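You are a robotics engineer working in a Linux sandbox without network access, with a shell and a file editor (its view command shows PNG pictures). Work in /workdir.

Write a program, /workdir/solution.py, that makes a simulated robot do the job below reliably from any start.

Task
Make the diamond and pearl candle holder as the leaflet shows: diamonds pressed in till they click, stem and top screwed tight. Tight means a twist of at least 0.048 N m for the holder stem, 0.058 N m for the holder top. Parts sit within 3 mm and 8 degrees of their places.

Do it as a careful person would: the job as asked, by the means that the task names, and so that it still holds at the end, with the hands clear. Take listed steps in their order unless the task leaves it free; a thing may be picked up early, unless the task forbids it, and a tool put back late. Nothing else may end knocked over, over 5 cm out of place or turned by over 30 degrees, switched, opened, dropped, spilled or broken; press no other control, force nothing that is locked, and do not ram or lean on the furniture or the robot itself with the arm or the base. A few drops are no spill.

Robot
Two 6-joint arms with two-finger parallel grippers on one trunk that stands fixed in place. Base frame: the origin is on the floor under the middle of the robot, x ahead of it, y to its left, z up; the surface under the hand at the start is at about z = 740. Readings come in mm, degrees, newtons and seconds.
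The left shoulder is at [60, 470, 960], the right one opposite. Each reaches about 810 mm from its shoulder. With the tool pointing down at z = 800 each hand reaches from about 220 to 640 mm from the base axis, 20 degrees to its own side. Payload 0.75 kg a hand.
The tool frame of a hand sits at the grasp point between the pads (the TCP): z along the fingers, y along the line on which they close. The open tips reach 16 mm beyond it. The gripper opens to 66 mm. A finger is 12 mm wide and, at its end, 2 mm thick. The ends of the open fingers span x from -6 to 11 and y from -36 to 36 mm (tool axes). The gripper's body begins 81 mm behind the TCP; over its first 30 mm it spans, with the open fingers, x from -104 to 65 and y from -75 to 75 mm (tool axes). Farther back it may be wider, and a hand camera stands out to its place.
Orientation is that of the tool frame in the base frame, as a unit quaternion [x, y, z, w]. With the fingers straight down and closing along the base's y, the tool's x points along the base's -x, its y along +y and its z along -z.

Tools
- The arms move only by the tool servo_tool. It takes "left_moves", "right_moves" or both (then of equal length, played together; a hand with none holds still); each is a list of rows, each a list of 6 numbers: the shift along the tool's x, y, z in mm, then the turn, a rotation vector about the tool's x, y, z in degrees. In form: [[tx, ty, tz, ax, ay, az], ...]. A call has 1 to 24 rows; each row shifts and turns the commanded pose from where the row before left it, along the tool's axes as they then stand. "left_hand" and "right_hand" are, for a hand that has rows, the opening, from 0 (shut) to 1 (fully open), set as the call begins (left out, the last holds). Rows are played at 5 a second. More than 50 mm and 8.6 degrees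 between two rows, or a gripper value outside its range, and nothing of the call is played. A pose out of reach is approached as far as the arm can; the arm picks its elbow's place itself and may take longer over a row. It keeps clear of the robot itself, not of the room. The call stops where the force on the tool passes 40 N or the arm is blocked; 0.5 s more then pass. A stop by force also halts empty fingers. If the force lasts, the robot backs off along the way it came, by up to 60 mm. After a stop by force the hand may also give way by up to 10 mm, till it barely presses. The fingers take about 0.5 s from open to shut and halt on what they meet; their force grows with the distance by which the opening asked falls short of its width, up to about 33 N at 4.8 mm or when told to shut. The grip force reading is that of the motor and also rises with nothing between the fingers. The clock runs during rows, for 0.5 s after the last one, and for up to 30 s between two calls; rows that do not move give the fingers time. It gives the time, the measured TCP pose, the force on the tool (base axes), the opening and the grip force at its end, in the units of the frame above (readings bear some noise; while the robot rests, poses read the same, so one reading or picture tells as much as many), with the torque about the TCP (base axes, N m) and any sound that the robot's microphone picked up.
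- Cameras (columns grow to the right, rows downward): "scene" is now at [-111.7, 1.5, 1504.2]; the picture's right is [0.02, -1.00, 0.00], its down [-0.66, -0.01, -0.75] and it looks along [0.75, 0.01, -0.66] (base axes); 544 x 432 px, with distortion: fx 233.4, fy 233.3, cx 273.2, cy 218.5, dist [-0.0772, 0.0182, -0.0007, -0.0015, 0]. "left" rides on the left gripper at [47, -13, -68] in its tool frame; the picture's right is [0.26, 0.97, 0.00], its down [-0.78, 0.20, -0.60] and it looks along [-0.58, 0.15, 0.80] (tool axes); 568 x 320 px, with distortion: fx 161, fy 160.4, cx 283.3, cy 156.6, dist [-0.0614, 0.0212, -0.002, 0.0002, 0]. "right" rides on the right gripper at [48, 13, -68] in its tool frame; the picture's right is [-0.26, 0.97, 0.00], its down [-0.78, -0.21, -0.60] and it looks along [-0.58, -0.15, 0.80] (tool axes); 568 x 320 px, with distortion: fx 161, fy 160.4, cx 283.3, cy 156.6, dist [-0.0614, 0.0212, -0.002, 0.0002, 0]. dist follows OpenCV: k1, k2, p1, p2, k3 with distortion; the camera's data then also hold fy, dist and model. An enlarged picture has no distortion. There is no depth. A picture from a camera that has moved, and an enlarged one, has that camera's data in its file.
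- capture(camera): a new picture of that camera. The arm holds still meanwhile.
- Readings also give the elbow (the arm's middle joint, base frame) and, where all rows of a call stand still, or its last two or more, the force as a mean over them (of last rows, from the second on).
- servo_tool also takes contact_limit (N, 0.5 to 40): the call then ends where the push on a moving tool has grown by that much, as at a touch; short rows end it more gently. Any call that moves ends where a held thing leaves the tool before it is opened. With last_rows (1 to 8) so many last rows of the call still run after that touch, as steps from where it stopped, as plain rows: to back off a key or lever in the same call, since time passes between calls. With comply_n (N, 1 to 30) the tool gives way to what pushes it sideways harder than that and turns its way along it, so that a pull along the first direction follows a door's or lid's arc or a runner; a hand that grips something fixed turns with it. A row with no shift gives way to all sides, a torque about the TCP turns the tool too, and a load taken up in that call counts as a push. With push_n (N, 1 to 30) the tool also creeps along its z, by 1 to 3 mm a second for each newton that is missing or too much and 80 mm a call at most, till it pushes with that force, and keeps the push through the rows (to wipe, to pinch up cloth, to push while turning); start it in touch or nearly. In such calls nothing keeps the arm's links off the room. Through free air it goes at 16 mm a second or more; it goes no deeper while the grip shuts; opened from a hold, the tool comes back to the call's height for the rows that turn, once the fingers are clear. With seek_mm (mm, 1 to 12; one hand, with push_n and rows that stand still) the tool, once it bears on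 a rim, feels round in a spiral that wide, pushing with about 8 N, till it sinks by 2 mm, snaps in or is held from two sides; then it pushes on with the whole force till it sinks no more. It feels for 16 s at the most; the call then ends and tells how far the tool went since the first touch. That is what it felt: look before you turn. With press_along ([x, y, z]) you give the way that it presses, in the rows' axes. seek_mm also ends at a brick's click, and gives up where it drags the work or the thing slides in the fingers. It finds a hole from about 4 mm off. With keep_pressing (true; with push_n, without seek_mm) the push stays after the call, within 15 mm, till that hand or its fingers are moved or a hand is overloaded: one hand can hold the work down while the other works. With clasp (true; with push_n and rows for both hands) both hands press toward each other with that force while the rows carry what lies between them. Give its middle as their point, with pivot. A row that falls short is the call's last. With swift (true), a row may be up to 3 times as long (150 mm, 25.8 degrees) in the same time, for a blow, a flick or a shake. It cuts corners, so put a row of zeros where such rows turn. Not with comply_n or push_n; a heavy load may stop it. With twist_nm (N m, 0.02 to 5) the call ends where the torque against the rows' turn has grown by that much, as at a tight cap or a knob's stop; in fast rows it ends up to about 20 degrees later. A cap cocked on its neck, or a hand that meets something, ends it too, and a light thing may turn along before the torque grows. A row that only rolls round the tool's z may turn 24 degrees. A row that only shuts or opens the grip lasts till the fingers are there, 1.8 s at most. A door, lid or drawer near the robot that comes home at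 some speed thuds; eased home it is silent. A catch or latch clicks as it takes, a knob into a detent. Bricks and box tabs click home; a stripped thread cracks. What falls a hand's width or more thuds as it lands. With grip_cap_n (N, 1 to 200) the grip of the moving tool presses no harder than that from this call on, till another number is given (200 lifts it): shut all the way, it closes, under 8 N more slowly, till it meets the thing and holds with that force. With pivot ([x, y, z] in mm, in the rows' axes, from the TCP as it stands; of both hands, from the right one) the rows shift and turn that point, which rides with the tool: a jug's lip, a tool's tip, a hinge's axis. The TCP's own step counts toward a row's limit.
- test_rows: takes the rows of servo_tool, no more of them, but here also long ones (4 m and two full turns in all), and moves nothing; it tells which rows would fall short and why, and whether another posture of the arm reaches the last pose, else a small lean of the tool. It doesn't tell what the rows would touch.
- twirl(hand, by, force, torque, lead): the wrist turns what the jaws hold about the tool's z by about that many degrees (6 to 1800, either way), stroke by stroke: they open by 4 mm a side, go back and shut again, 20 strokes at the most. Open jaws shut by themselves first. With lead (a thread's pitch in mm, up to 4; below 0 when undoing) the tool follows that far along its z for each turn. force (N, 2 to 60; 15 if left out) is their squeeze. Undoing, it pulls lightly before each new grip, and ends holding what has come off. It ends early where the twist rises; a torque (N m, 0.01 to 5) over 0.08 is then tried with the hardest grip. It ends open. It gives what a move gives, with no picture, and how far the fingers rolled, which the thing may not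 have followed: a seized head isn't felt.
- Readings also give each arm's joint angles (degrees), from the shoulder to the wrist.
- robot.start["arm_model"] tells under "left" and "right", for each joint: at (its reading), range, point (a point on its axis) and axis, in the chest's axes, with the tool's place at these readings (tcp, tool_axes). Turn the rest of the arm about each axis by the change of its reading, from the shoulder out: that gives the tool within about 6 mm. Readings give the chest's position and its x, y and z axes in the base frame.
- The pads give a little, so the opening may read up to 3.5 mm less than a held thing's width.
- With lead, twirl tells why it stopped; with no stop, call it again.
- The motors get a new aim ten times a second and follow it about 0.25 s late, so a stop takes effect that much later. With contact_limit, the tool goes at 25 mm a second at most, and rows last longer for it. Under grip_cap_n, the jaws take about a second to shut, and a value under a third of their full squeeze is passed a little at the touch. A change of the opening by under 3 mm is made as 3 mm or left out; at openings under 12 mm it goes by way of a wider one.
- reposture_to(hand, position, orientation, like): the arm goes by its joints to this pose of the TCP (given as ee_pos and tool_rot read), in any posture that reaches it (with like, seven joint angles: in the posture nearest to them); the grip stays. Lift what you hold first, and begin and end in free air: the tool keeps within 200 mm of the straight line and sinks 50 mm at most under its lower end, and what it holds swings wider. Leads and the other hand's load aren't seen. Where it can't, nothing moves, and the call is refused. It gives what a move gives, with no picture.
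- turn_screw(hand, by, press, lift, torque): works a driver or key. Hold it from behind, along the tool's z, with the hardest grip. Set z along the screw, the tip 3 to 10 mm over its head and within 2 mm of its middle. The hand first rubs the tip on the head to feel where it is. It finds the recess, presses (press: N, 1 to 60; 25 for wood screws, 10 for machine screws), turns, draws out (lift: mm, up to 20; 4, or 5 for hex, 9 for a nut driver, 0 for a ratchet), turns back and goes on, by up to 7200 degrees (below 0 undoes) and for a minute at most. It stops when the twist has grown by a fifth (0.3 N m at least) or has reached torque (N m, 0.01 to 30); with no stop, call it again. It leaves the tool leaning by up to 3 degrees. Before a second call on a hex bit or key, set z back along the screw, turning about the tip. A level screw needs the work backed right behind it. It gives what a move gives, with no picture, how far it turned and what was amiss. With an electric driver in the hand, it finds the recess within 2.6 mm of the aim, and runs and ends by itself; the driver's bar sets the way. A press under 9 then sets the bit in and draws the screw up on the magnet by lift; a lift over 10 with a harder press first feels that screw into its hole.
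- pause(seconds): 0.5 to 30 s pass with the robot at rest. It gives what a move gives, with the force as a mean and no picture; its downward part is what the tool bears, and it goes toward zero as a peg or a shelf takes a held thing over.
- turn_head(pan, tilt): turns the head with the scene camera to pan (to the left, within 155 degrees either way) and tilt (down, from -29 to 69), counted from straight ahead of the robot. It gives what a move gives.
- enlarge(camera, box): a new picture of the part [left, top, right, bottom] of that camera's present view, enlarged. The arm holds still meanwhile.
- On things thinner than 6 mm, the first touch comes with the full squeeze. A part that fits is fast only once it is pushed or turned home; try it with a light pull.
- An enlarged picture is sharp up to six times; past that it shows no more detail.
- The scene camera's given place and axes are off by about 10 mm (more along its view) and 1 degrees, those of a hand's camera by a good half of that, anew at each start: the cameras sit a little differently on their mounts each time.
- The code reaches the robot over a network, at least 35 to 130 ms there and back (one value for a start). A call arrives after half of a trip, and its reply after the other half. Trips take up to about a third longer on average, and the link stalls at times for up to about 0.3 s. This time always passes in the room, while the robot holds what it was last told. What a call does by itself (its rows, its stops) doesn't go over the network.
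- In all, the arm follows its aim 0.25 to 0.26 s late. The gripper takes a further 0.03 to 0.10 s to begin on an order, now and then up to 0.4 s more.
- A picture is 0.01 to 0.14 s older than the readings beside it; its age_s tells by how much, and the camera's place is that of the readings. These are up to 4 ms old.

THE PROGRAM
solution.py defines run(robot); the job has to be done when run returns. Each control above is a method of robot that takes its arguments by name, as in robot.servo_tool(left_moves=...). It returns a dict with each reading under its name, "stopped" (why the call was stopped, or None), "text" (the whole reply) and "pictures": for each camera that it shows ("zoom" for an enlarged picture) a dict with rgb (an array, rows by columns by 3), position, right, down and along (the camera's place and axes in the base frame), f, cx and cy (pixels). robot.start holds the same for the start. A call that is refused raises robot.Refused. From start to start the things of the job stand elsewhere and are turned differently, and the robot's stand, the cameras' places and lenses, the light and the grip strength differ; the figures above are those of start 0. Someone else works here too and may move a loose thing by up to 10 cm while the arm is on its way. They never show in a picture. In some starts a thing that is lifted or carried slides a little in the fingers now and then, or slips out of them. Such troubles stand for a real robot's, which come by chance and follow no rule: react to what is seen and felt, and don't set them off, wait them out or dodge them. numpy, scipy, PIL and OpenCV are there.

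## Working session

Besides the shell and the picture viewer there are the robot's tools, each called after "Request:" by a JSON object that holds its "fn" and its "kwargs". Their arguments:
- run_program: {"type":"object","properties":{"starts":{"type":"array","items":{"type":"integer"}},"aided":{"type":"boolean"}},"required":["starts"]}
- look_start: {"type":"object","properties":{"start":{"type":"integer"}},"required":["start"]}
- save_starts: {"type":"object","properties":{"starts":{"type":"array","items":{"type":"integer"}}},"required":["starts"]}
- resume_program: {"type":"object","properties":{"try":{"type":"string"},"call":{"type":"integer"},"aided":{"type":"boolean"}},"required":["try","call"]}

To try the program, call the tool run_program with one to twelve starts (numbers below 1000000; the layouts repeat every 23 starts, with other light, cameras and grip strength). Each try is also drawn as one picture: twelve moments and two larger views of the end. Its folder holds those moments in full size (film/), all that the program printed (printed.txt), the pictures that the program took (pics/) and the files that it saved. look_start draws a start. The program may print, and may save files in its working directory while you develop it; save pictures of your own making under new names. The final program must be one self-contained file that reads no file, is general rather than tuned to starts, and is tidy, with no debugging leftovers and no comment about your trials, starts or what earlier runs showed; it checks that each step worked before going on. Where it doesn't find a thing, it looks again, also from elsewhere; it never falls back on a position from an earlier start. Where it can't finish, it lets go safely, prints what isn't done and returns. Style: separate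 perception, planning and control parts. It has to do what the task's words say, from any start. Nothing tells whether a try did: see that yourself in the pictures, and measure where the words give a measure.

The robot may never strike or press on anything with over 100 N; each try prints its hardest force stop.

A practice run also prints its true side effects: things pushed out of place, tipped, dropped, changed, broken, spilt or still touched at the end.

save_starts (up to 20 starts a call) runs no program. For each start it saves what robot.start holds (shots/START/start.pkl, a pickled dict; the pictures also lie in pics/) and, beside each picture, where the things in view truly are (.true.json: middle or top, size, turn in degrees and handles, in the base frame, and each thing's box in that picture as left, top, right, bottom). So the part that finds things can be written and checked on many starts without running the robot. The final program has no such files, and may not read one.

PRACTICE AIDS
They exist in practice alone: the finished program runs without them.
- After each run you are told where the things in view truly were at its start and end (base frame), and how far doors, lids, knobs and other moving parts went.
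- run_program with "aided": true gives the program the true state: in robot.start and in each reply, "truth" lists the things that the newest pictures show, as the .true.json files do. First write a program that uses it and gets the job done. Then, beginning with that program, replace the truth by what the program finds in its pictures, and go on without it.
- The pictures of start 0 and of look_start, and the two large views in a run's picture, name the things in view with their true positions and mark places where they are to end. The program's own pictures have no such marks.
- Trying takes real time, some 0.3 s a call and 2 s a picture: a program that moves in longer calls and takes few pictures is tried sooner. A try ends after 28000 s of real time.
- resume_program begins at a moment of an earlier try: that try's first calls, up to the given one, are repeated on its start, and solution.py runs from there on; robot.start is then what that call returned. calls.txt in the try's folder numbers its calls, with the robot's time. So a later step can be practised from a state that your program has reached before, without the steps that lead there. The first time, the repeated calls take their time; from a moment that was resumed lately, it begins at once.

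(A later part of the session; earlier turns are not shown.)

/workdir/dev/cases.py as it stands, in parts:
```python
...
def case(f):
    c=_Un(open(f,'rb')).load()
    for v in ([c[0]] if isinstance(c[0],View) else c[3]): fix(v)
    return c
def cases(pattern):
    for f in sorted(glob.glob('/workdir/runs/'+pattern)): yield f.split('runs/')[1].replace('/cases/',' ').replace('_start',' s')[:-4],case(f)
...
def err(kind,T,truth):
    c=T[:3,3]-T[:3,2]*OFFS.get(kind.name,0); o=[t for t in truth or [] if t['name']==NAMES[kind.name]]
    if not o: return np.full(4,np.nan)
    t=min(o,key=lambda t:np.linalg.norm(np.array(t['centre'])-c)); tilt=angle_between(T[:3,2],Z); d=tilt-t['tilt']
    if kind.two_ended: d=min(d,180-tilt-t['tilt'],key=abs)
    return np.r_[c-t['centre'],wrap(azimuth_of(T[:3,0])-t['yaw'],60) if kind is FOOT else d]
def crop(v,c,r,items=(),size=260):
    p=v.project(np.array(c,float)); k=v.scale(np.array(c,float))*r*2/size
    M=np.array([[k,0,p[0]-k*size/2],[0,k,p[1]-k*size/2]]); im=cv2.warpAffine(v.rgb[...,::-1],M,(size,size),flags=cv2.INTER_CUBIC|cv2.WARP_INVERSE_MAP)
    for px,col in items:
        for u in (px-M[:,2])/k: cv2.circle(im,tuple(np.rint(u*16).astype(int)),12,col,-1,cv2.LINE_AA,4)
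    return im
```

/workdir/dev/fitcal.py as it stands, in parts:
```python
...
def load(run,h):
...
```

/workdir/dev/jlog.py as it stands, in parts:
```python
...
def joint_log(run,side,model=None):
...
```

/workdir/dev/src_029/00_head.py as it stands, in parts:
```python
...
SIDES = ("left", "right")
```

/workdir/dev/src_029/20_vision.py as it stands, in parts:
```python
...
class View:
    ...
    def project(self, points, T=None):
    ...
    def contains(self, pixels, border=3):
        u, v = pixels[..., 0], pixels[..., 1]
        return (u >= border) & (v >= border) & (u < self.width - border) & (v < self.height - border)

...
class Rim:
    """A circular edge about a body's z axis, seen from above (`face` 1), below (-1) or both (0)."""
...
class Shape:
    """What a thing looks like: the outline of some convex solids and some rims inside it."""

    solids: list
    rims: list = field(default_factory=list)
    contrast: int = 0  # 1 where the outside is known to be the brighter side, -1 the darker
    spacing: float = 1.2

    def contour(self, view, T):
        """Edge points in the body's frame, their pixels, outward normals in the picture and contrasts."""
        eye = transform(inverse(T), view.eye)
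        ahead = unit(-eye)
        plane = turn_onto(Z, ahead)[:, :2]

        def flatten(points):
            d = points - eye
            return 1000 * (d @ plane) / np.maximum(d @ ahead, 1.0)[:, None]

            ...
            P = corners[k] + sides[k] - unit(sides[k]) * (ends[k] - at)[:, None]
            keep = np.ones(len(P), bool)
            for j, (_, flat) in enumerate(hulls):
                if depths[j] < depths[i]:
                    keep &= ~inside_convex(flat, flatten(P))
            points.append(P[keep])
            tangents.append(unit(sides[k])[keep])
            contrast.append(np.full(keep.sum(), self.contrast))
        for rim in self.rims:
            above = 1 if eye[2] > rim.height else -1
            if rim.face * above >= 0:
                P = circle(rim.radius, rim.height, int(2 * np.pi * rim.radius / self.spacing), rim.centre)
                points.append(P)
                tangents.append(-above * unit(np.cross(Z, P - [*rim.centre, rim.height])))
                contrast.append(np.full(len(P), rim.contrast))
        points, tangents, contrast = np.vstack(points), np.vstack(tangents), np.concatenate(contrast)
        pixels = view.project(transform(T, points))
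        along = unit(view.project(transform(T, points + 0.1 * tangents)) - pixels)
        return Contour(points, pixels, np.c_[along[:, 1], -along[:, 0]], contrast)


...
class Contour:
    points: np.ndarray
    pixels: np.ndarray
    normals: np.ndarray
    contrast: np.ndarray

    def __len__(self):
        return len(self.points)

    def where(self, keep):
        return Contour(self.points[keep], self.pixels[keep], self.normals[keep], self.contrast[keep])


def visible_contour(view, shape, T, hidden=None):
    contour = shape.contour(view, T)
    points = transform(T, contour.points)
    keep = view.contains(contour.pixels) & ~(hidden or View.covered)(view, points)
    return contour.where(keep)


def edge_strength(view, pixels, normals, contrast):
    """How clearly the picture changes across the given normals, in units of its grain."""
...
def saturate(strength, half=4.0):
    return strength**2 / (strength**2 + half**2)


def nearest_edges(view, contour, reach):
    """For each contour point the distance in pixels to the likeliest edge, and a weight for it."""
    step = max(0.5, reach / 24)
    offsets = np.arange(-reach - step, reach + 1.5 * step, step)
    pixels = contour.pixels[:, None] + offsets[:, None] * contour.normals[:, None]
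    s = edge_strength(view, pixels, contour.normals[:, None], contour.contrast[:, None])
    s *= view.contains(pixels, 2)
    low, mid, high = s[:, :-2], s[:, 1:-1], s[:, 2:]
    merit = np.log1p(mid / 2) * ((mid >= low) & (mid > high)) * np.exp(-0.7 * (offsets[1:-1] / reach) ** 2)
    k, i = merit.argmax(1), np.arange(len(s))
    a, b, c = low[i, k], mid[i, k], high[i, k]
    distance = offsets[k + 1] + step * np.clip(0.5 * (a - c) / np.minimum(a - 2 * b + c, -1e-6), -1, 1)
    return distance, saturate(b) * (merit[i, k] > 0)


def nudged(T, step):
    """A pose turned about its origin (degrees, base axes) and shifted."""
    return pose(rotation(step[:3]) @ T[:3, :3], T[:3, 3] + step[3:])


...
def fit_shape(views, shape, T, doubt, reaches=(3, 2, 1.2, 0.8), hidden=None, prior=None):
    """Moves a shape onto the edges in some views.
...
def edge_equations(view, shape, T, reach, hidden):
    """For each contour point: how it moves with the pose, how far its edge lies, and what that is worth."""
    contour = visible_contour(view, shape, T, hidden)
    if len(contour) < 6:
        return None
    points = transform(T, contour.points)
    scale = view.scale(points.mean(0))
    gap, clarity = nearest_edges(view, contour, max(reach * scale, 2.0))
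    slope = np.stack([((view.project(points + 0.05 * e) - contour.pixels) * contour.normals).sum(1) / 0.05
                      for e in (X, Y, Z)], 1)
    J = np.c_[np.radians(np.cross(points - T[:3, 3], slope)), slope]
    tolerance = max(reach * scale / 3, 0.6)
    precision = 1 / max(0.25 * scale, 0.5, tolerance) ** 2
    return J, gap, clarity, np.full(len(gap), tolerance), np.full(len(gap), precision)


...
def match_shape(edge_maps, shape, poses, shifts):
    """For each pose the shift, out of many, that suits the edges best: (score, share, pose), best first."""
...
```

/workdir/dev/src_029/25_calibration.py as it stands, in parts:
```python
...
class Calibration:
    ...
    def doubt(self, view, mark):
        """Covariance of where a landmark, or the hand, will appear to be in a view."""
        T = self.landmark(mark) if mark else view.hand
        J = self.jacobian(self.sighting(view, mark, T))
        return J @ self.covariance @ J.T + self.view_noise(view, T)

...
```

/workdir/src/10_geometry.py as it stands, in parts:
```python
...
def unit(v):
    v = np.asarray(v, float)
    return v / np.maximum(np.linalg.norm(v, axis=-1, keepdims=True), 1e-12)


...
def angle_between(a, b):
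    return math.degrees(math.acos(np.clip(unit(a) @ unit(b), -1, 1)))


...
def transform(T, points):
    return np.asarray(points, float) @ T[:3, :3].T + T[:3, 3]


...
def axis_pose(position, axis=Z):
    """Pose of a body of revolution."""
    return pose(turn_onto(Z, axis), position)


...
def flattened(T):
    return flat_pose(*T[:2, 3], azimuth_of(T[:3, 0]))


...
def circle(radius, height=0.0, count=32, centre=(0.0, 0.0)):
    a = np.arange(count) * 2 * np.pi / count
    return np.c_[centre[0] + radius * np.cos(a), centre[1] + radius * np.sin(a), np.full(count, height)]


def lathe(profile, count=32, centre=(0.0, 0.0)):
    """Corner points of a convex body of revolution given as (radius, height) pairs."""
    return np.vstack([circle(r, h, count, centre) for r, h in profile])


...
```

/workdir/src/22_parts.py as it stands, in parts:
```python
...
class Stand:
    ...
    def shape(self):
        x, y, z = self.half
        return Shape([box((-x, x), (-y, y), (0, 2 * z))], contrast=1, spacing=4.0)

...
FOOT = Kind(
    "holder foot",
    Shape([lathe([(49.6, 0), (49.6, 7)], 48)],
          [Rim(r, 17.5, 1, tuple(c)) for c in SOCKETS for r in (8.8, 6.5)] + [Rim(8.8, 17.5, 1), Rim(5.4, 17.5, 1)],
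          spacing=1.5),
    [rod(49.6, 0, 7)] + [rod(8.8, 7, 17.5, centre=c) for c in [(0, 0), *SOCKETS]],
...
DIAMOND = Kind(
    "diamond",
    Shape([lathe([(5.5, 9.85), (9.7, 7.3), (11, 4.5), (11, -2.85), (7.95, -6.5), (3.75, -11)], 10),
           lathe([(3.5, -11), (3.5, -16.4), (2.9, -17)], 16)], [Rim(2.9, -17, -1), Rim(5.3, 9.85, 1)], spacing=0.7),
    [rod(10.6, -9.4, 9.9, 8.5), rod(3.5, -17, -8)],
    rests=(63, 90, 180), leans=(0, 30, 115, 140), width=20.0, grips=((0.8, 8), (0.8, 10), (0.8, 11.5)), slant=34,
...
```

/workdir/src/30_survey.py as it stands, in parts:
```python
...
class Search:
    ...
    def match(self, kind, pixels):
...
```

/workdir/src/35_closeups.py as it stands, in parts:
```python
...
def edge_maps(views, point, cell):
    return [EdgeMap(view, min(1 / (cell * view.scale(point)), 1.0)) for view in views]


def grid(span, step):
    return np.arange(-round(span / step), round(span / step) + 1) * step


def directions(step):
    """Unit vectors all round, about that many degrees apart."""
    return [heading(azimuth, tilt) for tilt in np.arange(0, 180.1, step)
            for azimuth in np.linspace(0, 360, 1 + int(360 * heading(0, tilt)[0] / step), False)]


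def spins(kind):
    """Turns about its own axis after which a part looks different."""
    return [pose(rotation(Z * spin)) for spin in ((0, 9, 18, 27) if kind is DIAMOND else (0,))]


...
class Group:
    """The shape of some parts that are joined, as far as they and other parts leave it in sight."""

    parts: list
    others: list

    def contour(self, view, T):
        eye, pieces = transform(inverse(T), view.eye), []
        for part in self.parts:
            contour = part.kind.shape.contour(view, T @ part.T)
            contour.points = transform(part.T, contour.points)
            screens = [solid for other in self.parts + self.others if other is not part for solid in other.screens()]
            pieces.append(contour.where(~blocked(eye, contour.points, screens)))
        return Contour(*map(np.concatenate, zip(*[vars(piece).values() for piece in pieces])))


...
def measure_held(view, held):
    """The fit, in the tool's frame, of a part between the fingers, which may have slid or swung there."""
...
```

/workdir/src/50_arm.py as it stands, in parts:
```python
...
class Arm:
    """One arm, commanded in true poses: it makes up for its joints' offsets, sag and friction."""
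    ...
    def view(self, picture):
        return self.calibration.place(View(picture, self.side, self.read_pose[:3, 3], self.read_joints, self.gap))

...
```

```bash
cd /workdir; cat dev/jlog.py; python3 - <<'EOF'
import pickle,numpy as np
np.set_printoptions(precision=2,suppress=True,linewidth=200)
f=open('/workdir/runs/034_start0/log.pks','rb'); L=[]
while 1:
    try: L.append(pickle.load(f))
    except EOFError: break
for i in (691,693,694,695,503,505,506):
    n,kw,r=L[i]; s='right' if i>600 else 'left'
    print(i,n,{k:(v if not isinstance(v,list) else (len(v),v[-4:])) for k,v in kw.items()},r.get(s+'_ee_pos'),r.get(s+'_joint angles'),r.get(s+'_force'),r.get('stopped'))
EOF
```

```text
exec(open('/workdir/dev/lib.py').read())
def joint_log(run,side,model=None):
    L=load_log(run); st=L[0][2]; k=Kinematics((model or st['arm_model'])[side],np.array([0,0,CHEST])); cmd=None; out=[]; last=st
    for i,(n,kw,r) in enumerate(L):
        if isinstance(r,str) or side+'_ee_pos' not in r: continue
        q=np.array(r[side+'_joint angles'])[k.JOINTS]; qf=k.solve(read_pose(r,side),q); q0=k.solve(read_pose(last,side),q)
        if n=='reposture_to' and kw['hand']==side: cmd=pose(Rotation.from_quat(kw['orientation']).as_matrix(),kw['position'])
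        if n=='servo_tool' and side+'_moves' in kw and cmd is not None:
            path=[k.solve(cmd,q)]
            for row in kw[side+'_moves']: cmd=cmd@pose(rotation(row[3:]),row[:3]); path.append(k.solve(cmd,q))
            if r['stopped']: cmd=None
            elif all(p is not None for p in path) and qf is not None and q0 is not None: out.append(dict(i=i,path=np.array(path),q=qf,q0=q0,F=r[side+'_force'],t=r['time']-last['time'],loads=k.loads(qf),gap=r[side+'_finger_gap']))
        last=r
    return out
if __name__=='__main__':
    a,b=int(sys.argv[3]),int(sys.argv[4])
    for d in joint_log(sys.argv[1],sys.argv[2]):
        if a<=d['i']<=b:
            e=d['path'][-1]-d['q']+Arm.SAG*d['loads']
            print(d['i'],'rows %2d'%(len(d['path'])-1),'t%4.1f'%d['t'],'moved',(d['q']-d['q0'])[:5],'cmd moved',(d['path'][-1]-d['path'][0])[:5],'trail',e[:5],'F',d['F'])
691 servo_tool {'right_moves': (7, [[4.7, -6.5, 0.1, -5.8, 1.6, -0.3], [6.2, -7.9, -2.3, -5.2, 2.4, -0.8], [-4.2, -1.2, 20.8, 0.3, -1.5, -0.0], [0.0, 0.0, 0.0, 0.0, 0.0, 0.0]]), 'right_hand': 0.5424242424242424} [457.3, -254.9, 796.8] [28.6, 33.6, 0.0, 93.4, -0.6, 53.9, 166.7] [-0.8, -1.6, 3.5] None
693 servo_tool {'right_moves': (4, [[3.7, 1.1, 9.9, 0.2, -0.3, 0.1], [-1.2, 0.1, 6.0, 0.0, 0.2, -0.0], [-1.1, 0.1, 6.0, 0.1, 0.2, -0.1], [0.0, 0.0, 0.0, 0.0, 0.0, 0.0]])} [457.6, -253.6, 776.7] [28.6, 36.0, 0.0, 93.5, -0.3, 51.3, 166.7] [0.6, 1.1, 2.9] None
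694 servo_tool {'right_moves': (3, [[6.2, 0.7, -7.3, -0.3, 1.3, 0.2], [-3.1, 0.7, 3.0, -0.1, 0.2, -0.2], [0.0, 0.0, 0.0, 0.0, 0.0, 0.0]])} [457.9, -253.5, 774.2] [28.6, 36.0, 0.0, 94.2, -0.2, 50.0, 166.5] [4.8, 3.1, -0.9] None
695 servo_tool {'right_moves': (5, [[-0.4, 0.3, -5.7, -0.1, -0.2, -0.1], [-0.4, 0.3, -5.6, -0.1, -0.2, -0.0], [-0.5, 0.3, -5.7, -0.0, -0.2, -0.1], [0.0, 0.0, 0.0, 0.0, 0.0, 0.0]])} [461.1, -254.0, 792.6] [28.5, 34.7, 0.0, 92.3, -0.5, 54.1, 166.0] [-0.4, 1.1, -5.9] None
503 servo_tool {'left_moves': (1, [[0.0, 0.0, 0.0, 0.0, 0.0, 0.0]]), 'left_hand': 0.5151515151515151} [523.5, 66.6, 806.7] [44.7, 52.0, 0.0, 58.3, -14.3, 53.2, 33.2] [1.9, -1.8, 3.8] None
505 servo_tool {'left_moves': (5, [[2.2, -0.5, 5.2, 0.1, 0.0, 0.0], [2.2, -0.5, 5.3, 0.0, 0.1, 0.0], [2.2, -0.5, 5.3, 0.1, 0.1, 0.0], [0.0, 0.0, 0.0, 0.0, 0.0, 0.0]])} [521.5, 66.2, 782.5] [44.8, 54.2, 0.0, 58.9, -14.3, 50.6, 34.0] [-1.5, 1.9, 2.7] None
506 servo_tool {'left_moves': (3, [[-3.8, 2.2, 2.2, -0.0, -0.7, 0.1], [0.6, 0.2, 3.3, -0.1, -0.0, 0.0], [0.0, 0.0, 0.0, 0.0, 0.0, 0.0]])} [525.1, 63.6, 778.1] [44.8, 55.1, 0.0, 58.1, -14.8, 49.8, 34.1] [-1.6, 1.7, 3.0] None
```

```bash
cd /workdir; python3 dev/jlog.py 034_start0 right 685 715 | cut -c1-190; cat > dev/t25.py <<'EOF'
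exec(open('/workdir/dev/jlog.py').read().split("if __name__")[0])
for run in sys.argv[1:]:
  for side in SIDES:
    D=[d for d in joint_log(run,side) if len(d['path'])>2 and np.abs(d['F'][2])<7]
    out=[]
    for j in range(5):
        m=np.array([(d['path'][-1]-d['q']+Arm.SAG*d['loads'])[j] for d in D]); mv=np.array([(d['q']-d['q0'])[j] for d in D]); last=np.array([(d['path'][-1]-d['path'][-3])[j] for d in D])
        mod=np.array([(Arm.DRAG+Arm.DRAG_PER_LOAD*np.abs(d['loads']))[j] for d in D])
        p=(mv>.4)&(last>0.05); n=(mv<-.4)&(last<-.05)
        out.append('%+.2f/%+.2f (%.2f) sd %.2f'%(np.median(m[p]),np.median(m[n]),mod.mean(),np.std(np.r_[m[p]-np.median(m[p]),m[n]-np.median(m[n])])))
    print(run,side[0],len(D),' | '.join(out))
EOF
python3 dev/t25.py 034_start0 034_start3 029_start3 2>/dev/null
```

```text
687 rows 10 t 6.5 moved [ 20.21  51.13 -26.14  19.35 -28.72] cmd moved [ 20.85  51.13 -25.81  19.3  -29.53] trail [-0.49 -0.28  0.86  0.05 -0.72] F [-5.8, -2.8, 2.9]
689 rows 13 t 3.4 moved [ -8.46  11.22 -17.13   6.59  28.58] cmd moved [ -8.4   10.95 -16.51   6.67  28.51] trail [-0.43 -0.43  1.48  0.06 -0.96] F [-8.8, -1.6, 1.3]
691 rows  7 t 2.9 moved [ 15.93  -6.35  10.33 -26.3  -22.84] cmd moved [ 16.19  -6.53  10.95 -26.34 -23.04] trail [-0.17 -0.67  2.1   0.19 -1.  ] F [-0.8, -1.6, 3.5]
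693 rows  4 t 1.5 moved [-0.02  2.46  0.13  0.41 -2.64] cmd moved [-0.27  2.79 -0.    0.39 -2.82] trail [-0.42 -0.33  1.96  0.16 -1.18] F [0.6, 1.1, 2.9]
694 rows  3 t 1.2 moved [-0.02  0.05  0.52  0.04 -1.15] cmd moved [-0.06 -0.79  0.51 -0.04 -1.27] trail [-0.46 -1.17  1.95  0.09 -1.29] F [4.8, 3.1, -0.9]
695 rows  5 t 1.6 moved [-0.14 -1.35 -1.85 -0.29  4.04] cmd moved [-0.   -2.09 -2.98 -0.71  5.34] trail [-0.33 -1.9   0.83 -0.34 -0.  ] F [-0.4, 1.1, -5.9]
696 rows 20 t 4.6 moved [-27.   -57.01  33.89   0.08  22.83] cmd moved [-28.34 -55.46  33.84   0.78  22.8 ] trail [-1.66 -1.08  0.86  0.37 -0.03] F [7.1, 0.3, 1.0]
697 rows  2 t 1.6 moved [ 0.   -0.02  0.02  0.    0.  ] cmd moved [0. 0. 0. 0. 0.] trail [-1.66 -1.06  0.84  0.37 -0.03] F [-2.2, 0.0, -1.3]
707 rows 10 t 6.8 moved [ 19.48  51.05 -26.25  18.85 -28.61] cmd moved [ 20.91  51.11 -25.76  19.24 -29.58] trail [-0.24 -0.35  1.26  0.66 -0.99] F [-6.0, -2.7, 1.9]
709 rows 13 t 3.3 moved [ -8.12  10.81 -16.06   7.41  27.55] cmd moved [ -8.42  11.01 -16.61   6.66  28.64] trail [-0.53 -0.05  0.7  -0.17 -0.07] F [-8.3, -1.1, 1.9]
711 rows  7 t 2.9 moved [ 15.67  -6.73  10.58 -26.04 -22.33] cmd moved [ 16.06  -6.5   10.92 -26.23 -23.05] trail [-0.15  0.12  1.04 -0.19 -0.63] F [0.8, -0.1, 2.5]
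713 rows  4 t 1.5 moved [-0.01  2.89  0.02 -0.15 -2.79] cmd moved [-0.2   2.63  0.3  -0.02 -2.92] trail [-0.34 -0.13  1.31 -0.05 -0.76] F [-2.4, -0.8, 2.0]
714 rows  3 t 1.3 moved [-0.04  0.15 -0.01 -0.2  -0.94] cmd moved [-0.09 -0.03  0.23 -0.01 -1.19] trail [-0.38 -0.31  1.55  0.13 -1.01] F [0.3, 0.0, 3.2]
715 rows  5 t 1.6 moved [ 0.   -1.75  0.01  0.31  4.25] cmd moved [ 0.02 -3.49 -0.06  0.34  4.97] trail [-0.36 -2.05  1.48  0.16 -0.32] F [5.6, 3.8, -5.7]
034_start0 l 357 +0.08/-0.06 (0.15) sd 0.23 | +0.82/-0.87 (0.80) sd 0.27 | +0.36/-0.31 (0.33) sd 0.39 | +0.10/-0.02 (0.16) sd 0.23 | +0.14/-0.23 (0.18) sd 0.27
034_start0 r 113 -0.05/-0.64 (0.15) sd 0.55 | -0.13/-1.26 (0.67) sd 0.55 | +1.04/+0.78 (0.33) sd 0.64 | +0.17/-0.18 (0.16) sd 0.20 | -0.07/-0.76 (0.18) sd 0.37
034_start3 l 210 +0.11/-0.11 (0.15) sd 0.11 | +0.84/-0.84 (0.77) sd 0.20 | +0.33/-0.43 (0.33) sd 0.21 | +0.18/-0.09 (0.16) sd 0.21 | +0.15/-0.20 (0.18) sd 0.22
034_start3 r 34 -0.00/-0.12 (0.15) sd 0.32 | +0.81/-0.65 (0.70) sd 0.22 | +0.40/-0.46 (0.33) sd 0.26 | +0.09/-0.09 (0.16) sd 0.23 | -0.01/-0.18 (0.18) sd 0.24
029_start3 l 166 +0.17/-0.12 (0.15) sd 0.13 | +0.81/-0.93 (0.79) sd 0.20 | +0.44/-0.34 (0.33) sd 0.21 | +0.12/-0.23 (0.16) sd 0.21 | +0.16/-0.28 (0.18) sd 0.24
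029_start3 r 38 -0.02/-0.08 (0.15) sd 0.11 | +0.76/-0.61 (0.68) sd 0.15 | +0.43/-0.37 (0.33) sd 0.18 | +0.18/-0.27 (0.16) sd 0.20 | +0.15/-0.26 (0.18) sd 0.26
```

```bash
cd /workdir; python3 dev/jlog.py 034_start0 right 0 688 | cut -c1-14,105-190 | awk 'NR>12' | head -40; python3 - <<'EOF'
import pickle,numpy as np,re,collections
f=open('/workdir/runs/034_start0/log.pks','rb'); L=[]
while 1:
    try: L.append(pickle.load(f))
    except EOFError: break
print(L[694][2]['text'][:900]); print(L[694][2].keys())
c=collections.Counter()
for i,(n,kw,r) in enumerate(L):
    if isinstance(r,dict) and n=='servo_tool':
        for l in r['text'].split('\n'):
            if not re.match(r'(left_|right_|time|chest|head)',l): c[re.sub(r'[-\d.]+','#',l)[:150]]+=1
print(c.most_common(12))
EOF
```

```text
53 rows  7 t 27] trail [-0.11  0.74  0.15 -0.36 -0.09] F [-0.6, 0.8, 2.5]
55 rows 24 t 53] trail [ 0.06 -0.59  0.09  0.14 -0.28] F [1.4, 1.0, -4.5]
56 rows  2 t 1-0.07 -0.3  -0.28  0.09  0.06] F [1.4, -0.1, -3.3]
66 rows 14 t103] trail [ 0.1   1.41 -0.92 -0.06  0.01] F [-6.3, -3.5, 3.4]
68 rows  9 t 33] trail [ 0.12  0.88 -0.27  0.12 -0.01] F [-9.6, -6.9, 1.2]
70 rows  5 t 1 0.11  0.78  0.4   0.22 -0.02] F [1.1, 1.8, 2.3]
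71 rows  4 t 1 0.11  0.79  0.39 -0.06 -0.26] F [-3.1, -3.5, 6.3]
72 rows  5 t 135 -0.1  -0.15] F [-7.2, -6.1, 5.6]
73 rows 24 t 59] trail [ 1.34 -0.77  0.3   0.17 -0.09] F [7.6, 6.5, -4.5]
74 rows  7 t 2 1.21 -0.98  0.87  0.32 -0.4 ] F [6.6, 5.2, -5.3]
75 rows  1 t 0 0.    0.03 -0.07 -0.16  0.07] F [-1.7, -1.8, -0.5]
76 rows  3 t 105 -0.19  0.16] F [1.7, 2.2, -1.9]
77 rows  6 t 1-0.03 -0.89 -0.55  0.17  0.39] F [0.5, 1.1, -4.8]
79 rows 17 t 42] trail [-0.77 -0.67  0.2   0.05  0.42] F [7.4, 0.4, 0.8]
80 rows  2 t 124  0.06  0.32] F [-1.7, -0.5, -1.1]
144 rows 19 t 36] trail [-0.12  0.71 -0.13  0.37 -0.19] F [-4.0, -4.9, 2.2]
147 rows 18 t 39] trail [ 0.15  0.96  0.07 -0.25 -0.13] F [-0.1, 0.5, 3.5]
149 rows  3 t [ 0.15  0.9   0.13 -0.25 -0.14] F [0.6, -0.3, 3.5]
150 rows  3 t [ 0.02  0.85 -0.42 -0.01 -0.15] F [-4.2, -6.0, 3.3]
151 rows  8 t [-0.09  2.26  0.21  0.06  0.05] F [0.4, -0.4, 16.9]
152 rows  6 t [ 0.03  2.6   0.79 -0.02 -0.48] F [-3.9, -5.8, 25.5]
153 rows  5 t [-0.02 -1.17  0.07 -0.02  0.14] F [0.0, 1.4, -5.5]
154 rows 16 t 88] trail [-1.08 -0.75  0.48  0.08  0.24] F [6.7, 0.3, 1.0]
155 rows  2 t .54  0.08  0.14] F [-1.5, 0.0, -0.2]
687 rows 10 t 53] trail [-0.49 -0.28  0.86  0.05 -0.72] F [-5.8, -2.8, 2.9]
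time: 1119.6
left_ee_pos: [287.1, 474.8, 989.7]
left_tool_rot: [0.011, 1.0, 0.022, -0.01]
left_force: [3.0, 0.0, -0.1]
left_wrist_torque: [0.02, -0.09, 0.02]
left_finger_gap: 65.9
left_grip_force: 0.0
left_joint angles: [1.0, -22.7, 0.0, 126.2, -2.5, 77.6, 0.3]
left_elbow: [-1.0, 471.2, 1260.1]
right_ee_pos: [457.9, -253.5, 774.2]
right_tool_rot: [0.933, 0.36, -0.002, 0.002]
right_force: [4.8, 3.1, -0.9]
right_wrist_torque: [-0.16, 0.17, 0.04]
right_finger_gap: 36.0
right_grip_force: 0.1
right_joint angles: [28.6, 36.0, 0.0, 94.2, -0.2, 50.0, 166.5]
right_elbow: [257.1, -361.9, 1168.1]
right joints allow a turn about the tool's z of: [10.0, -340.0]
chest position: [0.1, 0.1, 960.0]
chest axes: [[1.0, 0.0, 0.0], [0.0, 1.0, 0.0], [0.0, 0.0, 1.0]]
head pan, tilt: [0.1, 48.1]
dict_keys(['stopped', 'text', 'time', 'left_ee_pos', 'left_tool_rot', 'left_force', 'left_wrist_torque', 'left_finger_gap', 'left_grip_force', 'left_joint angles', 'left_elbow', 'right_ee_pos', 'right_tool_rot', 'right_force', 'right_wrist_torque', 'right_finger_gap', 'right_grip_force', 'right_joint angles', 'right_elbow', "right joints allow a turn about the tool's z of", 'chest position', 'chest axes', 'head pan, tilt', 'truth', 'pictures'])
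[("left joints allow a turn about the tool's z of: [#, #]", 409), ("right joints allow a turn about the tool's z of: [#, #]", 117), ('heard: snap', 6), ('stopped in row # (left hand): the torque grew by the amount asked; the commanded pose is now the measured one', 2)]
```

```bash
cd /workdir
cat > dev/t26.py <<'EOF'
exec(open('/workdir/dev/cases.py').read())
S=Shape([],FOOT.shape.rims,spacing=1.0); ims=[]
for f in ('034_start3/cases/0070_holder','034_start3/cases/0116_holder','034_start3/cases/0157_holder','034_start3/cases/0234_holder'):
    name,fit,part,views,scene,truth,helds=case('/workdir/runs/'+f+'.pkl'); v=views[0]
    S.solids=[]
    sh=Shape([lathe([(.1,0),(.1,.1)],4)],FOOT.shape.rims,spacing=1.0)
    g=fit_shape([v],sh,fit.T,(.01,.01,3,3,3,.05),(1.5,1,.7),prior=flattened(fit.T)); T=g.T
    # unwrap the rim: rows = radius at z=0..; draw circles
    items=[(v.project(transform(T,circle(r,h,90))),c) for r,h,c in((49.6,0,(0,0,255)),(49.6,3,(0,255,255)),(44,9,(255,0,0)))]+[(visible_contour(v,sh,T).pixels[::3],(0,255,0))]
    ims.append(crop(v,T[:3,3]+Z*8,62,items,700)); print(g.support,T[:3,3],v.eye-T[:3,3])
cv2.imwrite('/tmp/t.png',np.vstack([np.hstack(ims[:2]),np.hstack(ims[2:])]))
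EOF
python3 dev/t26.py
```

```text
0.8884658389354151 [468.78  -5.35 739.91] [ 11.27 -35.16 122.81]
0.6889878269899149 [339.81   1.2  739.81] [-28.64 -90.09  95.48]
0.415682724515799 [337.71   3.97 739.9 ] [-84.41  35.75  97.02]
0.2813507245431522 [339.79   4.89 739.96] [49.68 80.51 93.69]
```

View /tmp/t.png

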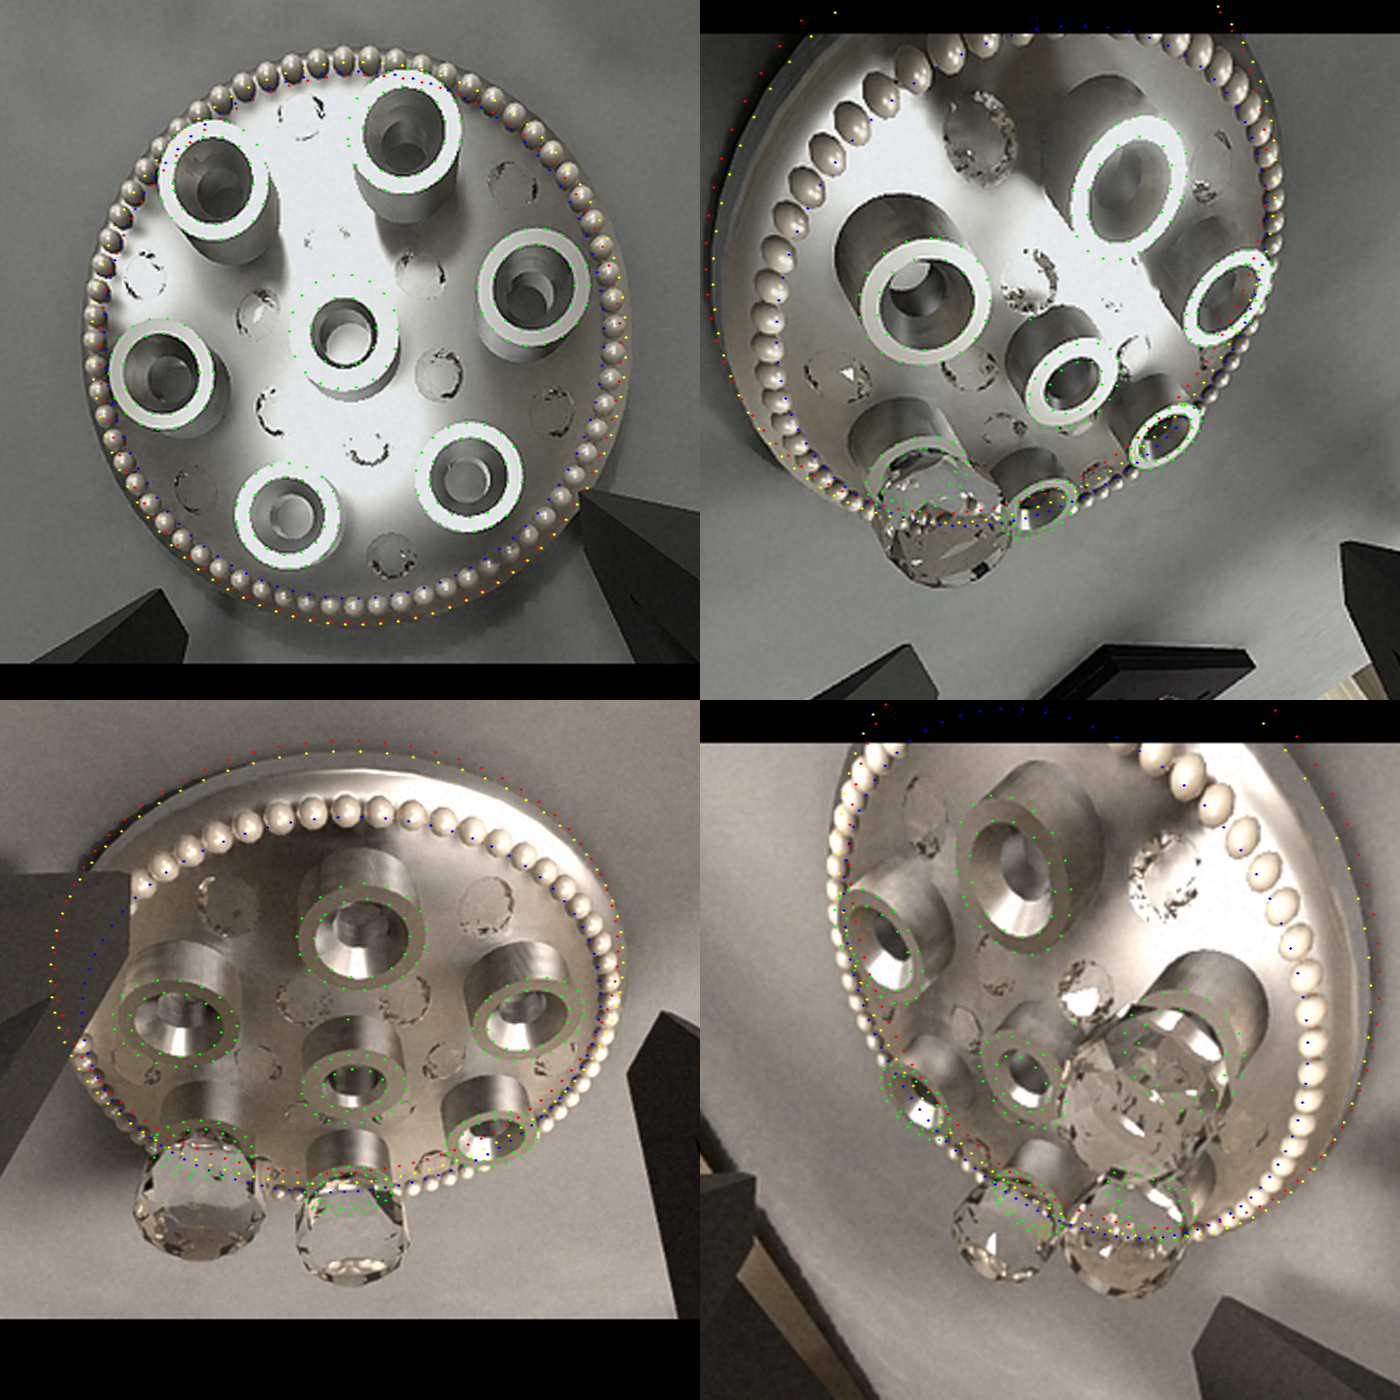

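```bash
cd /workdir; python3 - <<'EOF'
p='/workdir/src/20_vision.py'; s=open(p).read()
s=s.replace('''        """Edge points in the body's frame, their pixels, outward normals in the picture and contrasts."""''','''        """The edges that a view shows of it in the pose T."""''')
s=s.replace('''        for rim in self.rims:
            above''','''        outer = sum(map(len, points))
        for rim in self.rims:
            above''')
s=s.replace('''        return Contour(points, pixels, np.c_[along[:, 1], -along[:, 0]], contrast)''','''        return Contour(points, pixels, np.c_[along[:, 1], -along[:, 0]], contrast, np.arange(len(points)) < outer)''')
s=s.replace('''    points: np.ndarray
    pixels: np.ndarray
    normals: np.ndarray
    contrast: np.ndarray
''','''    points: np.ndarray  # in the body's frame
    pixels: np.ndarray
    normals: np.ndarray  # outward, in the picture
    contrast: np.ndarray
    outer: np.ndarray  # which points belong to the outline
''')
s=s.replace('''Contour(self.points[keep], self.pixels[keep], self.normals[keep], self.contrast[keep])''','''Contour(*(values[keep] for values in vars(self).values()))''')
a=s.index('def nearest_edges('); b=s.index('def nudged(')
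s=s[:a]+'''def nearest_edges(view, contour, reach, quiet):
    """For each contour point the distance in pixels to the likeliest edge, and a weight for it.

    An edge counts as part of the outline only as far as no other follows within `quiet` pixels outside it.
    """
    step = max(0.5, reach / 24)
    offsets = np.arange(-reach - step, reach + 1.5 * step + quiet, step)
    pixels = contour.pixels[:, None] + offsets[:, None] * contour.normals[:, None]
    s = edge_strength(view, pixels, contour.normals[:, None], contour.contrast[:, None])
    s *= view.contains(pixels, 2)
    low, mid, high = s[:, :-2], s[:, 1:-1], s[:, 2:]
    peaks, offsets = mid * ((mid >= low) & (mid > high)), offsets[1:-1]
    beyond = np.zeros_like(peaks)
    for ahead in range(int(max(QUIET_FROM, quiet / 4) / step), int(quiet / step)):
        beyond[:, :-ahead] = np.maximum(beyond[:, :-ahead], peaks[:, ahead:])
    outermost = 1 - 0.8 * saturate(np.maximum(beyond - QUIET_FLOOR, 0)) * contour.outer[:, None]
    merit = np.log1p(peaks / 2) * outermost * np.exp(-0.7 * (offsets / reach) ** 2) * (offsets <= reach + step / 2)
    k, i = merit.argmax(1), np.arange(len(s))
    a, b, c = low[i, k], mid[i, k], high[i, k]
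    distance = offsets[k] + step * np.clip(0.5 * (a - c) / np.minimum(a - 2 * b + c, -1e-6), -1, 1)
    return distance, saturate(b) * outermost[i, k] * (merit[i, k] > 0)


QUIET_FROM, QUIET_FLOOR = 3.0, 2.0


'''+s[b:]
s=s.replace("gap, clarity = nearest_edges(view, contour, max(reach * scale, 2.0))","gap, clarity = nearest_edges(view, contour, max(reach * scale, 2.0), shape.quiet * scale)")
s=s.replace('''    spacing: float = 1.2
''','''    spacing: float = 1.2
    quiet: float = 0.0  # how far around its outline no other edges are expected
''')
open(p,'w').write(s)
p='/workdir/src/35_closeups.py'; s=open(p).read()
s=s.replace('''    others: list

''','''    others: list
    quiet: float = 0.0

''')
open(p,'w').write(s)
EOF
cat > dev/t27.py <<'EOF'
# held / inspect diamond fits versus the quiet parameter
exec(open('/workdir/dev/cases.py').read())
C=[c for c in cases('034_*/cases/*_held.pkl') if c[1][2].kind is DIAMOND]
CLEAR=0
for quiet,fl in((0,2),(2.5,2),(2.5,4),(4,3)):
    DIAMOND.shape.quiet=quiet; QUIET_FLOOR=fl; out=[]
    for n,(name,fit,part,views,scene,truth,helds) in C:
        f=measure_held(views[0],part); T=views[0].hand@f.T; e=err(DIAMOND,T,truth)
        out.append('%.2f/%.1f/%+.0f'%(f.support,np.linalg.norm(f.T[:3,3]-part.position),e[3]))
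    print(quiet,fl,' '.join(out))
print([n[-9:-5] for n,_ in C])
EOF
python3 dev/t27.py
```

```text
0 2 0.80/0.5/+1 0.74/0.8/-2 0.77/1.0/+2 0.89/0.2/-1 0.78/0.7/-1 0.72/0.2/+0 0.84/0.8/+1 0.79/1.4/-1 0.78/0.2/-2 0.94/0.3/-1 0.70/6.4/+7 0.81/1.2/-2 0.80/0.5/+1 0.71/0.3/+4 0.69/0.3/+1 0.54/1.7/+1 0.47/2.0/+40 0.70/0.6/-0 0.50/2.6/+1 0.78/0.9/+4 0.73/0.2/-3 0.56/7.4/+6 0.62/0.8/+1
2.5 2 0.75/0.6/+1 0.72/0.8/-2 0.74/1.3/+2 0.88/0.2/-0 0.75/0.7/-1 0.70/0.3/+1 0.72/1.1/-1 0.75/1.4/-1 0.75/0.1/-1 0.88/0.3/-2 0.67/0.8/-1 0.75/1.1/-2 0.77/0.5/+0 0.71/0.4/+3 0.67/0.6/+3 0.53/0.5/+1 0.38/1.6/+39 0.70/0.5/-1 0.47/0.2/+0 0.78/0.9/+4 0.73/0.1/-3 0.57/0.8/-1 0.61/0.8/+1
2.5 4 0.76/0.5/+1 0.74/0.8/-2 0.75/1.3/+3 0.87/0.3/-1 0.75/0.6/-1 0.72/0.2/+0 0.74/0.9/-0 0.77/1.4/-1 0.77/0.2/-2 0.90/0.4/-1 0.63/0.9/-1 0.77/1.2/-2 0.78/0.5/+0 0.71/0.5/+3 0.66/0.6/+3 0.53/0.5/+1 0.40/2.1/+41 0.69/0.5/-0 0.47/0.2/+0 0.78/0.9/+4 0.73/0.2/-3 0.57/0.7/-1 0.60/1.3/-1
4 3 0.74/0.5/+0 0.70/0.7/-2 0.73/1.3/+1 0.89/0.2/-1 0.74/0.3/-1 0.70/0.5/+1 0.79/2.2/+2 0.73/1.4/-1 0.71/0.2/-2 0.90/0.3/-2 0.58/6.3/+7 0.76/1.2/-2 0.74/0.6/+1 0.69/0.4/+2 0.67/0.3/+1 0.51/0.9/+1 0.46/1.7/+41 0.68/0.6/-0 0.46/2.3/+1 0.77/0.9/+4 0.74/0.2/-3 0.54/0.8/-0 0.63/0.8/+1
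['0092', '0110', '0128', '0176', '0195', '0251', '0294', '0312', '0349', '0413', '0433', '0466', '0531', '0094', '0146', '0188', '0206', '0224', '0271', '0313', '0346', '0377', '0410']
```

```bash
cd /workdir; python3 - <<'EOF'
p='/workdir/src/20_vision.py'; s=open(p).read()
s=s.replace("QUIET_FROM, QUIET_FLOOR = 3.0, 2.0\n\n\n","").replace("max(QUIET_FROM, quiet / 4)","max(3.0, quiet / 4)").replace("beyond - QUIET_FLOOR","beyond - 2")
open(p,'w').write(s)
p='/workdir/src/22_parts.py'; s=open(p).read()
s=s.replace("Rim(5.3, 9.85, 1)], spacing=0.7),","Rim(5.3, 9.85, 1)],\n          spacing=0.7, quiet=2.5),")
open(p,'w').write(s)
EOF
cat > dev/t27.py <<'EOF'
exec(open('/workdir/dev/cases.py').read())
C=[c for c in cases('034_*/cases/*_held.pkl') if c[1][2].kind is DIAMOND]
CLEAR=0
def fitted(view,kind,T):
    R=view.hand[:3,:3]; sideways, doubt = 8.0, np.zeros((6, 6))
    doubt[:3, :3] = R @ np.diag([sideways, 6.0, sideways]) ** 2 @ R.T + 64 * np.outer(T[:3, 2], T[:3, 2])
    doubt[3:, 3:] = R @ np.diag([2.5, 0.6, 2.5]) ** 2 @ R.T
    return [fit_shape([view], kind.shape, T @ spin, doubt, (2, 1.3, 0.9, 0.6, 0.5)) for spin in spins(kind)]
for n,(name,fit,part,views,scene,truth,helds) in C:
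    v=views[0]; f=measure_held(v,part); T=v.hand@f.T; t0=time.time()
    edges=edge_maps([v],T[:3,3],0.6); shifts=np.vstack([unit([1, 0, 0.55]) * slide + Y * side for slide in grid(4, 0.5) for side in grid(1, 0.5)])@v.hand[:3,:3].T
    M=match_shape(edges,DIAMOND.shape,[axis_pose(T[:3,3],a) for a in directions(13)],shifts)
    F=[g for _,_,U in M[:5] for g in fitted(v,DIAMOND,U)]; far=[g for g in F if angle_between(g.T[:3,2],T[:3,2])>20]
    g=max(far,key=lambda g:g.merit,default=None)
    print(n[-9:-5],'local %.2f n %d merit %.0f'%(f.support,f.count,f.merit),g and 'other %.2f n %d merit %.0f ang %.0f tilterr %.0f'%(g.support,g.count,g.merit,angle_between(g.T[:3,2],T[:3,2]),err(DIAMOND,g.T,truth)[3]),'%.1fs'%(time.time()-t0))
EOF
python3 dev/t27.py
```

```text
0092 local 0.75 n 164 merit 75 other 0.54 n 146 merit 35 ang 104 tilterr -40 0.5s
0110 local 0.72 n 167 merit 71 other 0.67 n 133 merit 49 ang 97 tilterr -22 0.4s
0128 local 0.74 n 121 merit 53 other 0.62 n 134 merit 42 ang 67 tilterr 62 0.4s
0176 local 0.88 n 132 merit 76 other 0.63 n 157 merit 52 ang 38 tilterr -38 0.4s
0195 local 0.75 n 157 merit 71 other 0.55 n 143 merit 36 ang 76 tilterr 74 0.4s
0251 local 0.70 n 169 merit 68 other 0.60 n 113 merit 34 ang 106 tilterr 95 0.4s
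0294 local 0.72 n 139 merit 59 other 0.69 n 150 merit 58 ang 27 tilterr -28 0.4s
0312 local 0.75 n 168 merit 76 other 0.58 n 119 merit 33 ang 126 tilterr 109 0.5s
0349 local 0.75 n 161 merit 72 other 0.56 n 169 merit 43 ang 102 tilterr 84 0.4s
0413 local 0.88 n 132 merit 77 other 0.64 n 154 merit 53 ang 52 tilterr -52 0.4s
0433 local 0.67 n 163 merit 60 other 0.63 n 119 merit 39 ang 131 tilterr 101 0.4s
0466 local 0.75 n 161 merit 72 other 0.52 n 119 merit 26 ang 29 tilterr 27 0.4s
0531 local 0.77 n 170 merit 81 other 0.60 n 161 merit 48 ang 20 tilterr 20 0.4s
0094 local 0.71 n 121 merit 49 other 0.53 n 162 merit 37 ang 70 tilterr 69 0.4s
0146 local 0.67 n 167 merit 61 other 0.53 n 158 merit 36 ang 21 tilterr 24 0.4s
0188 local 0.53 n 125 merit 28 other 0.60 n 100 merit 30 ang 86 tilterr 86 0.4s
0206 local 0.38 n 141 merit 12 other 0.80 n 118 merit 59 ang 39 tilterr 0 0.4s
0224 local 0.70 n 161 merit 64 other 0.39 n 115 merit 10 ang 30 tilterr 29 0.4s
0271 local 0.47 n 147 merit 24 other 0.44 n 114 merit 16 ang 107 tilterr 103 0.4s
0313 local 0.78 n 128 merit 61 other 0.58 n 129 merit 37 ang 68 tilterr 64 0.4s
0346 local 0.73 n 127 merit 55 other 0.71 n 94 merit 39 ang 114 tilterr 110 0.4s
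0377 local 0.57 n 164 merit 44 other 0.62 n 100 merit 32 ang 113 tilterr 93 0.4s
0410 local 0.61 n 158 merit 49 other 0.50 n 113 merit 22 ang 34 tilterr 34 0.4s
```

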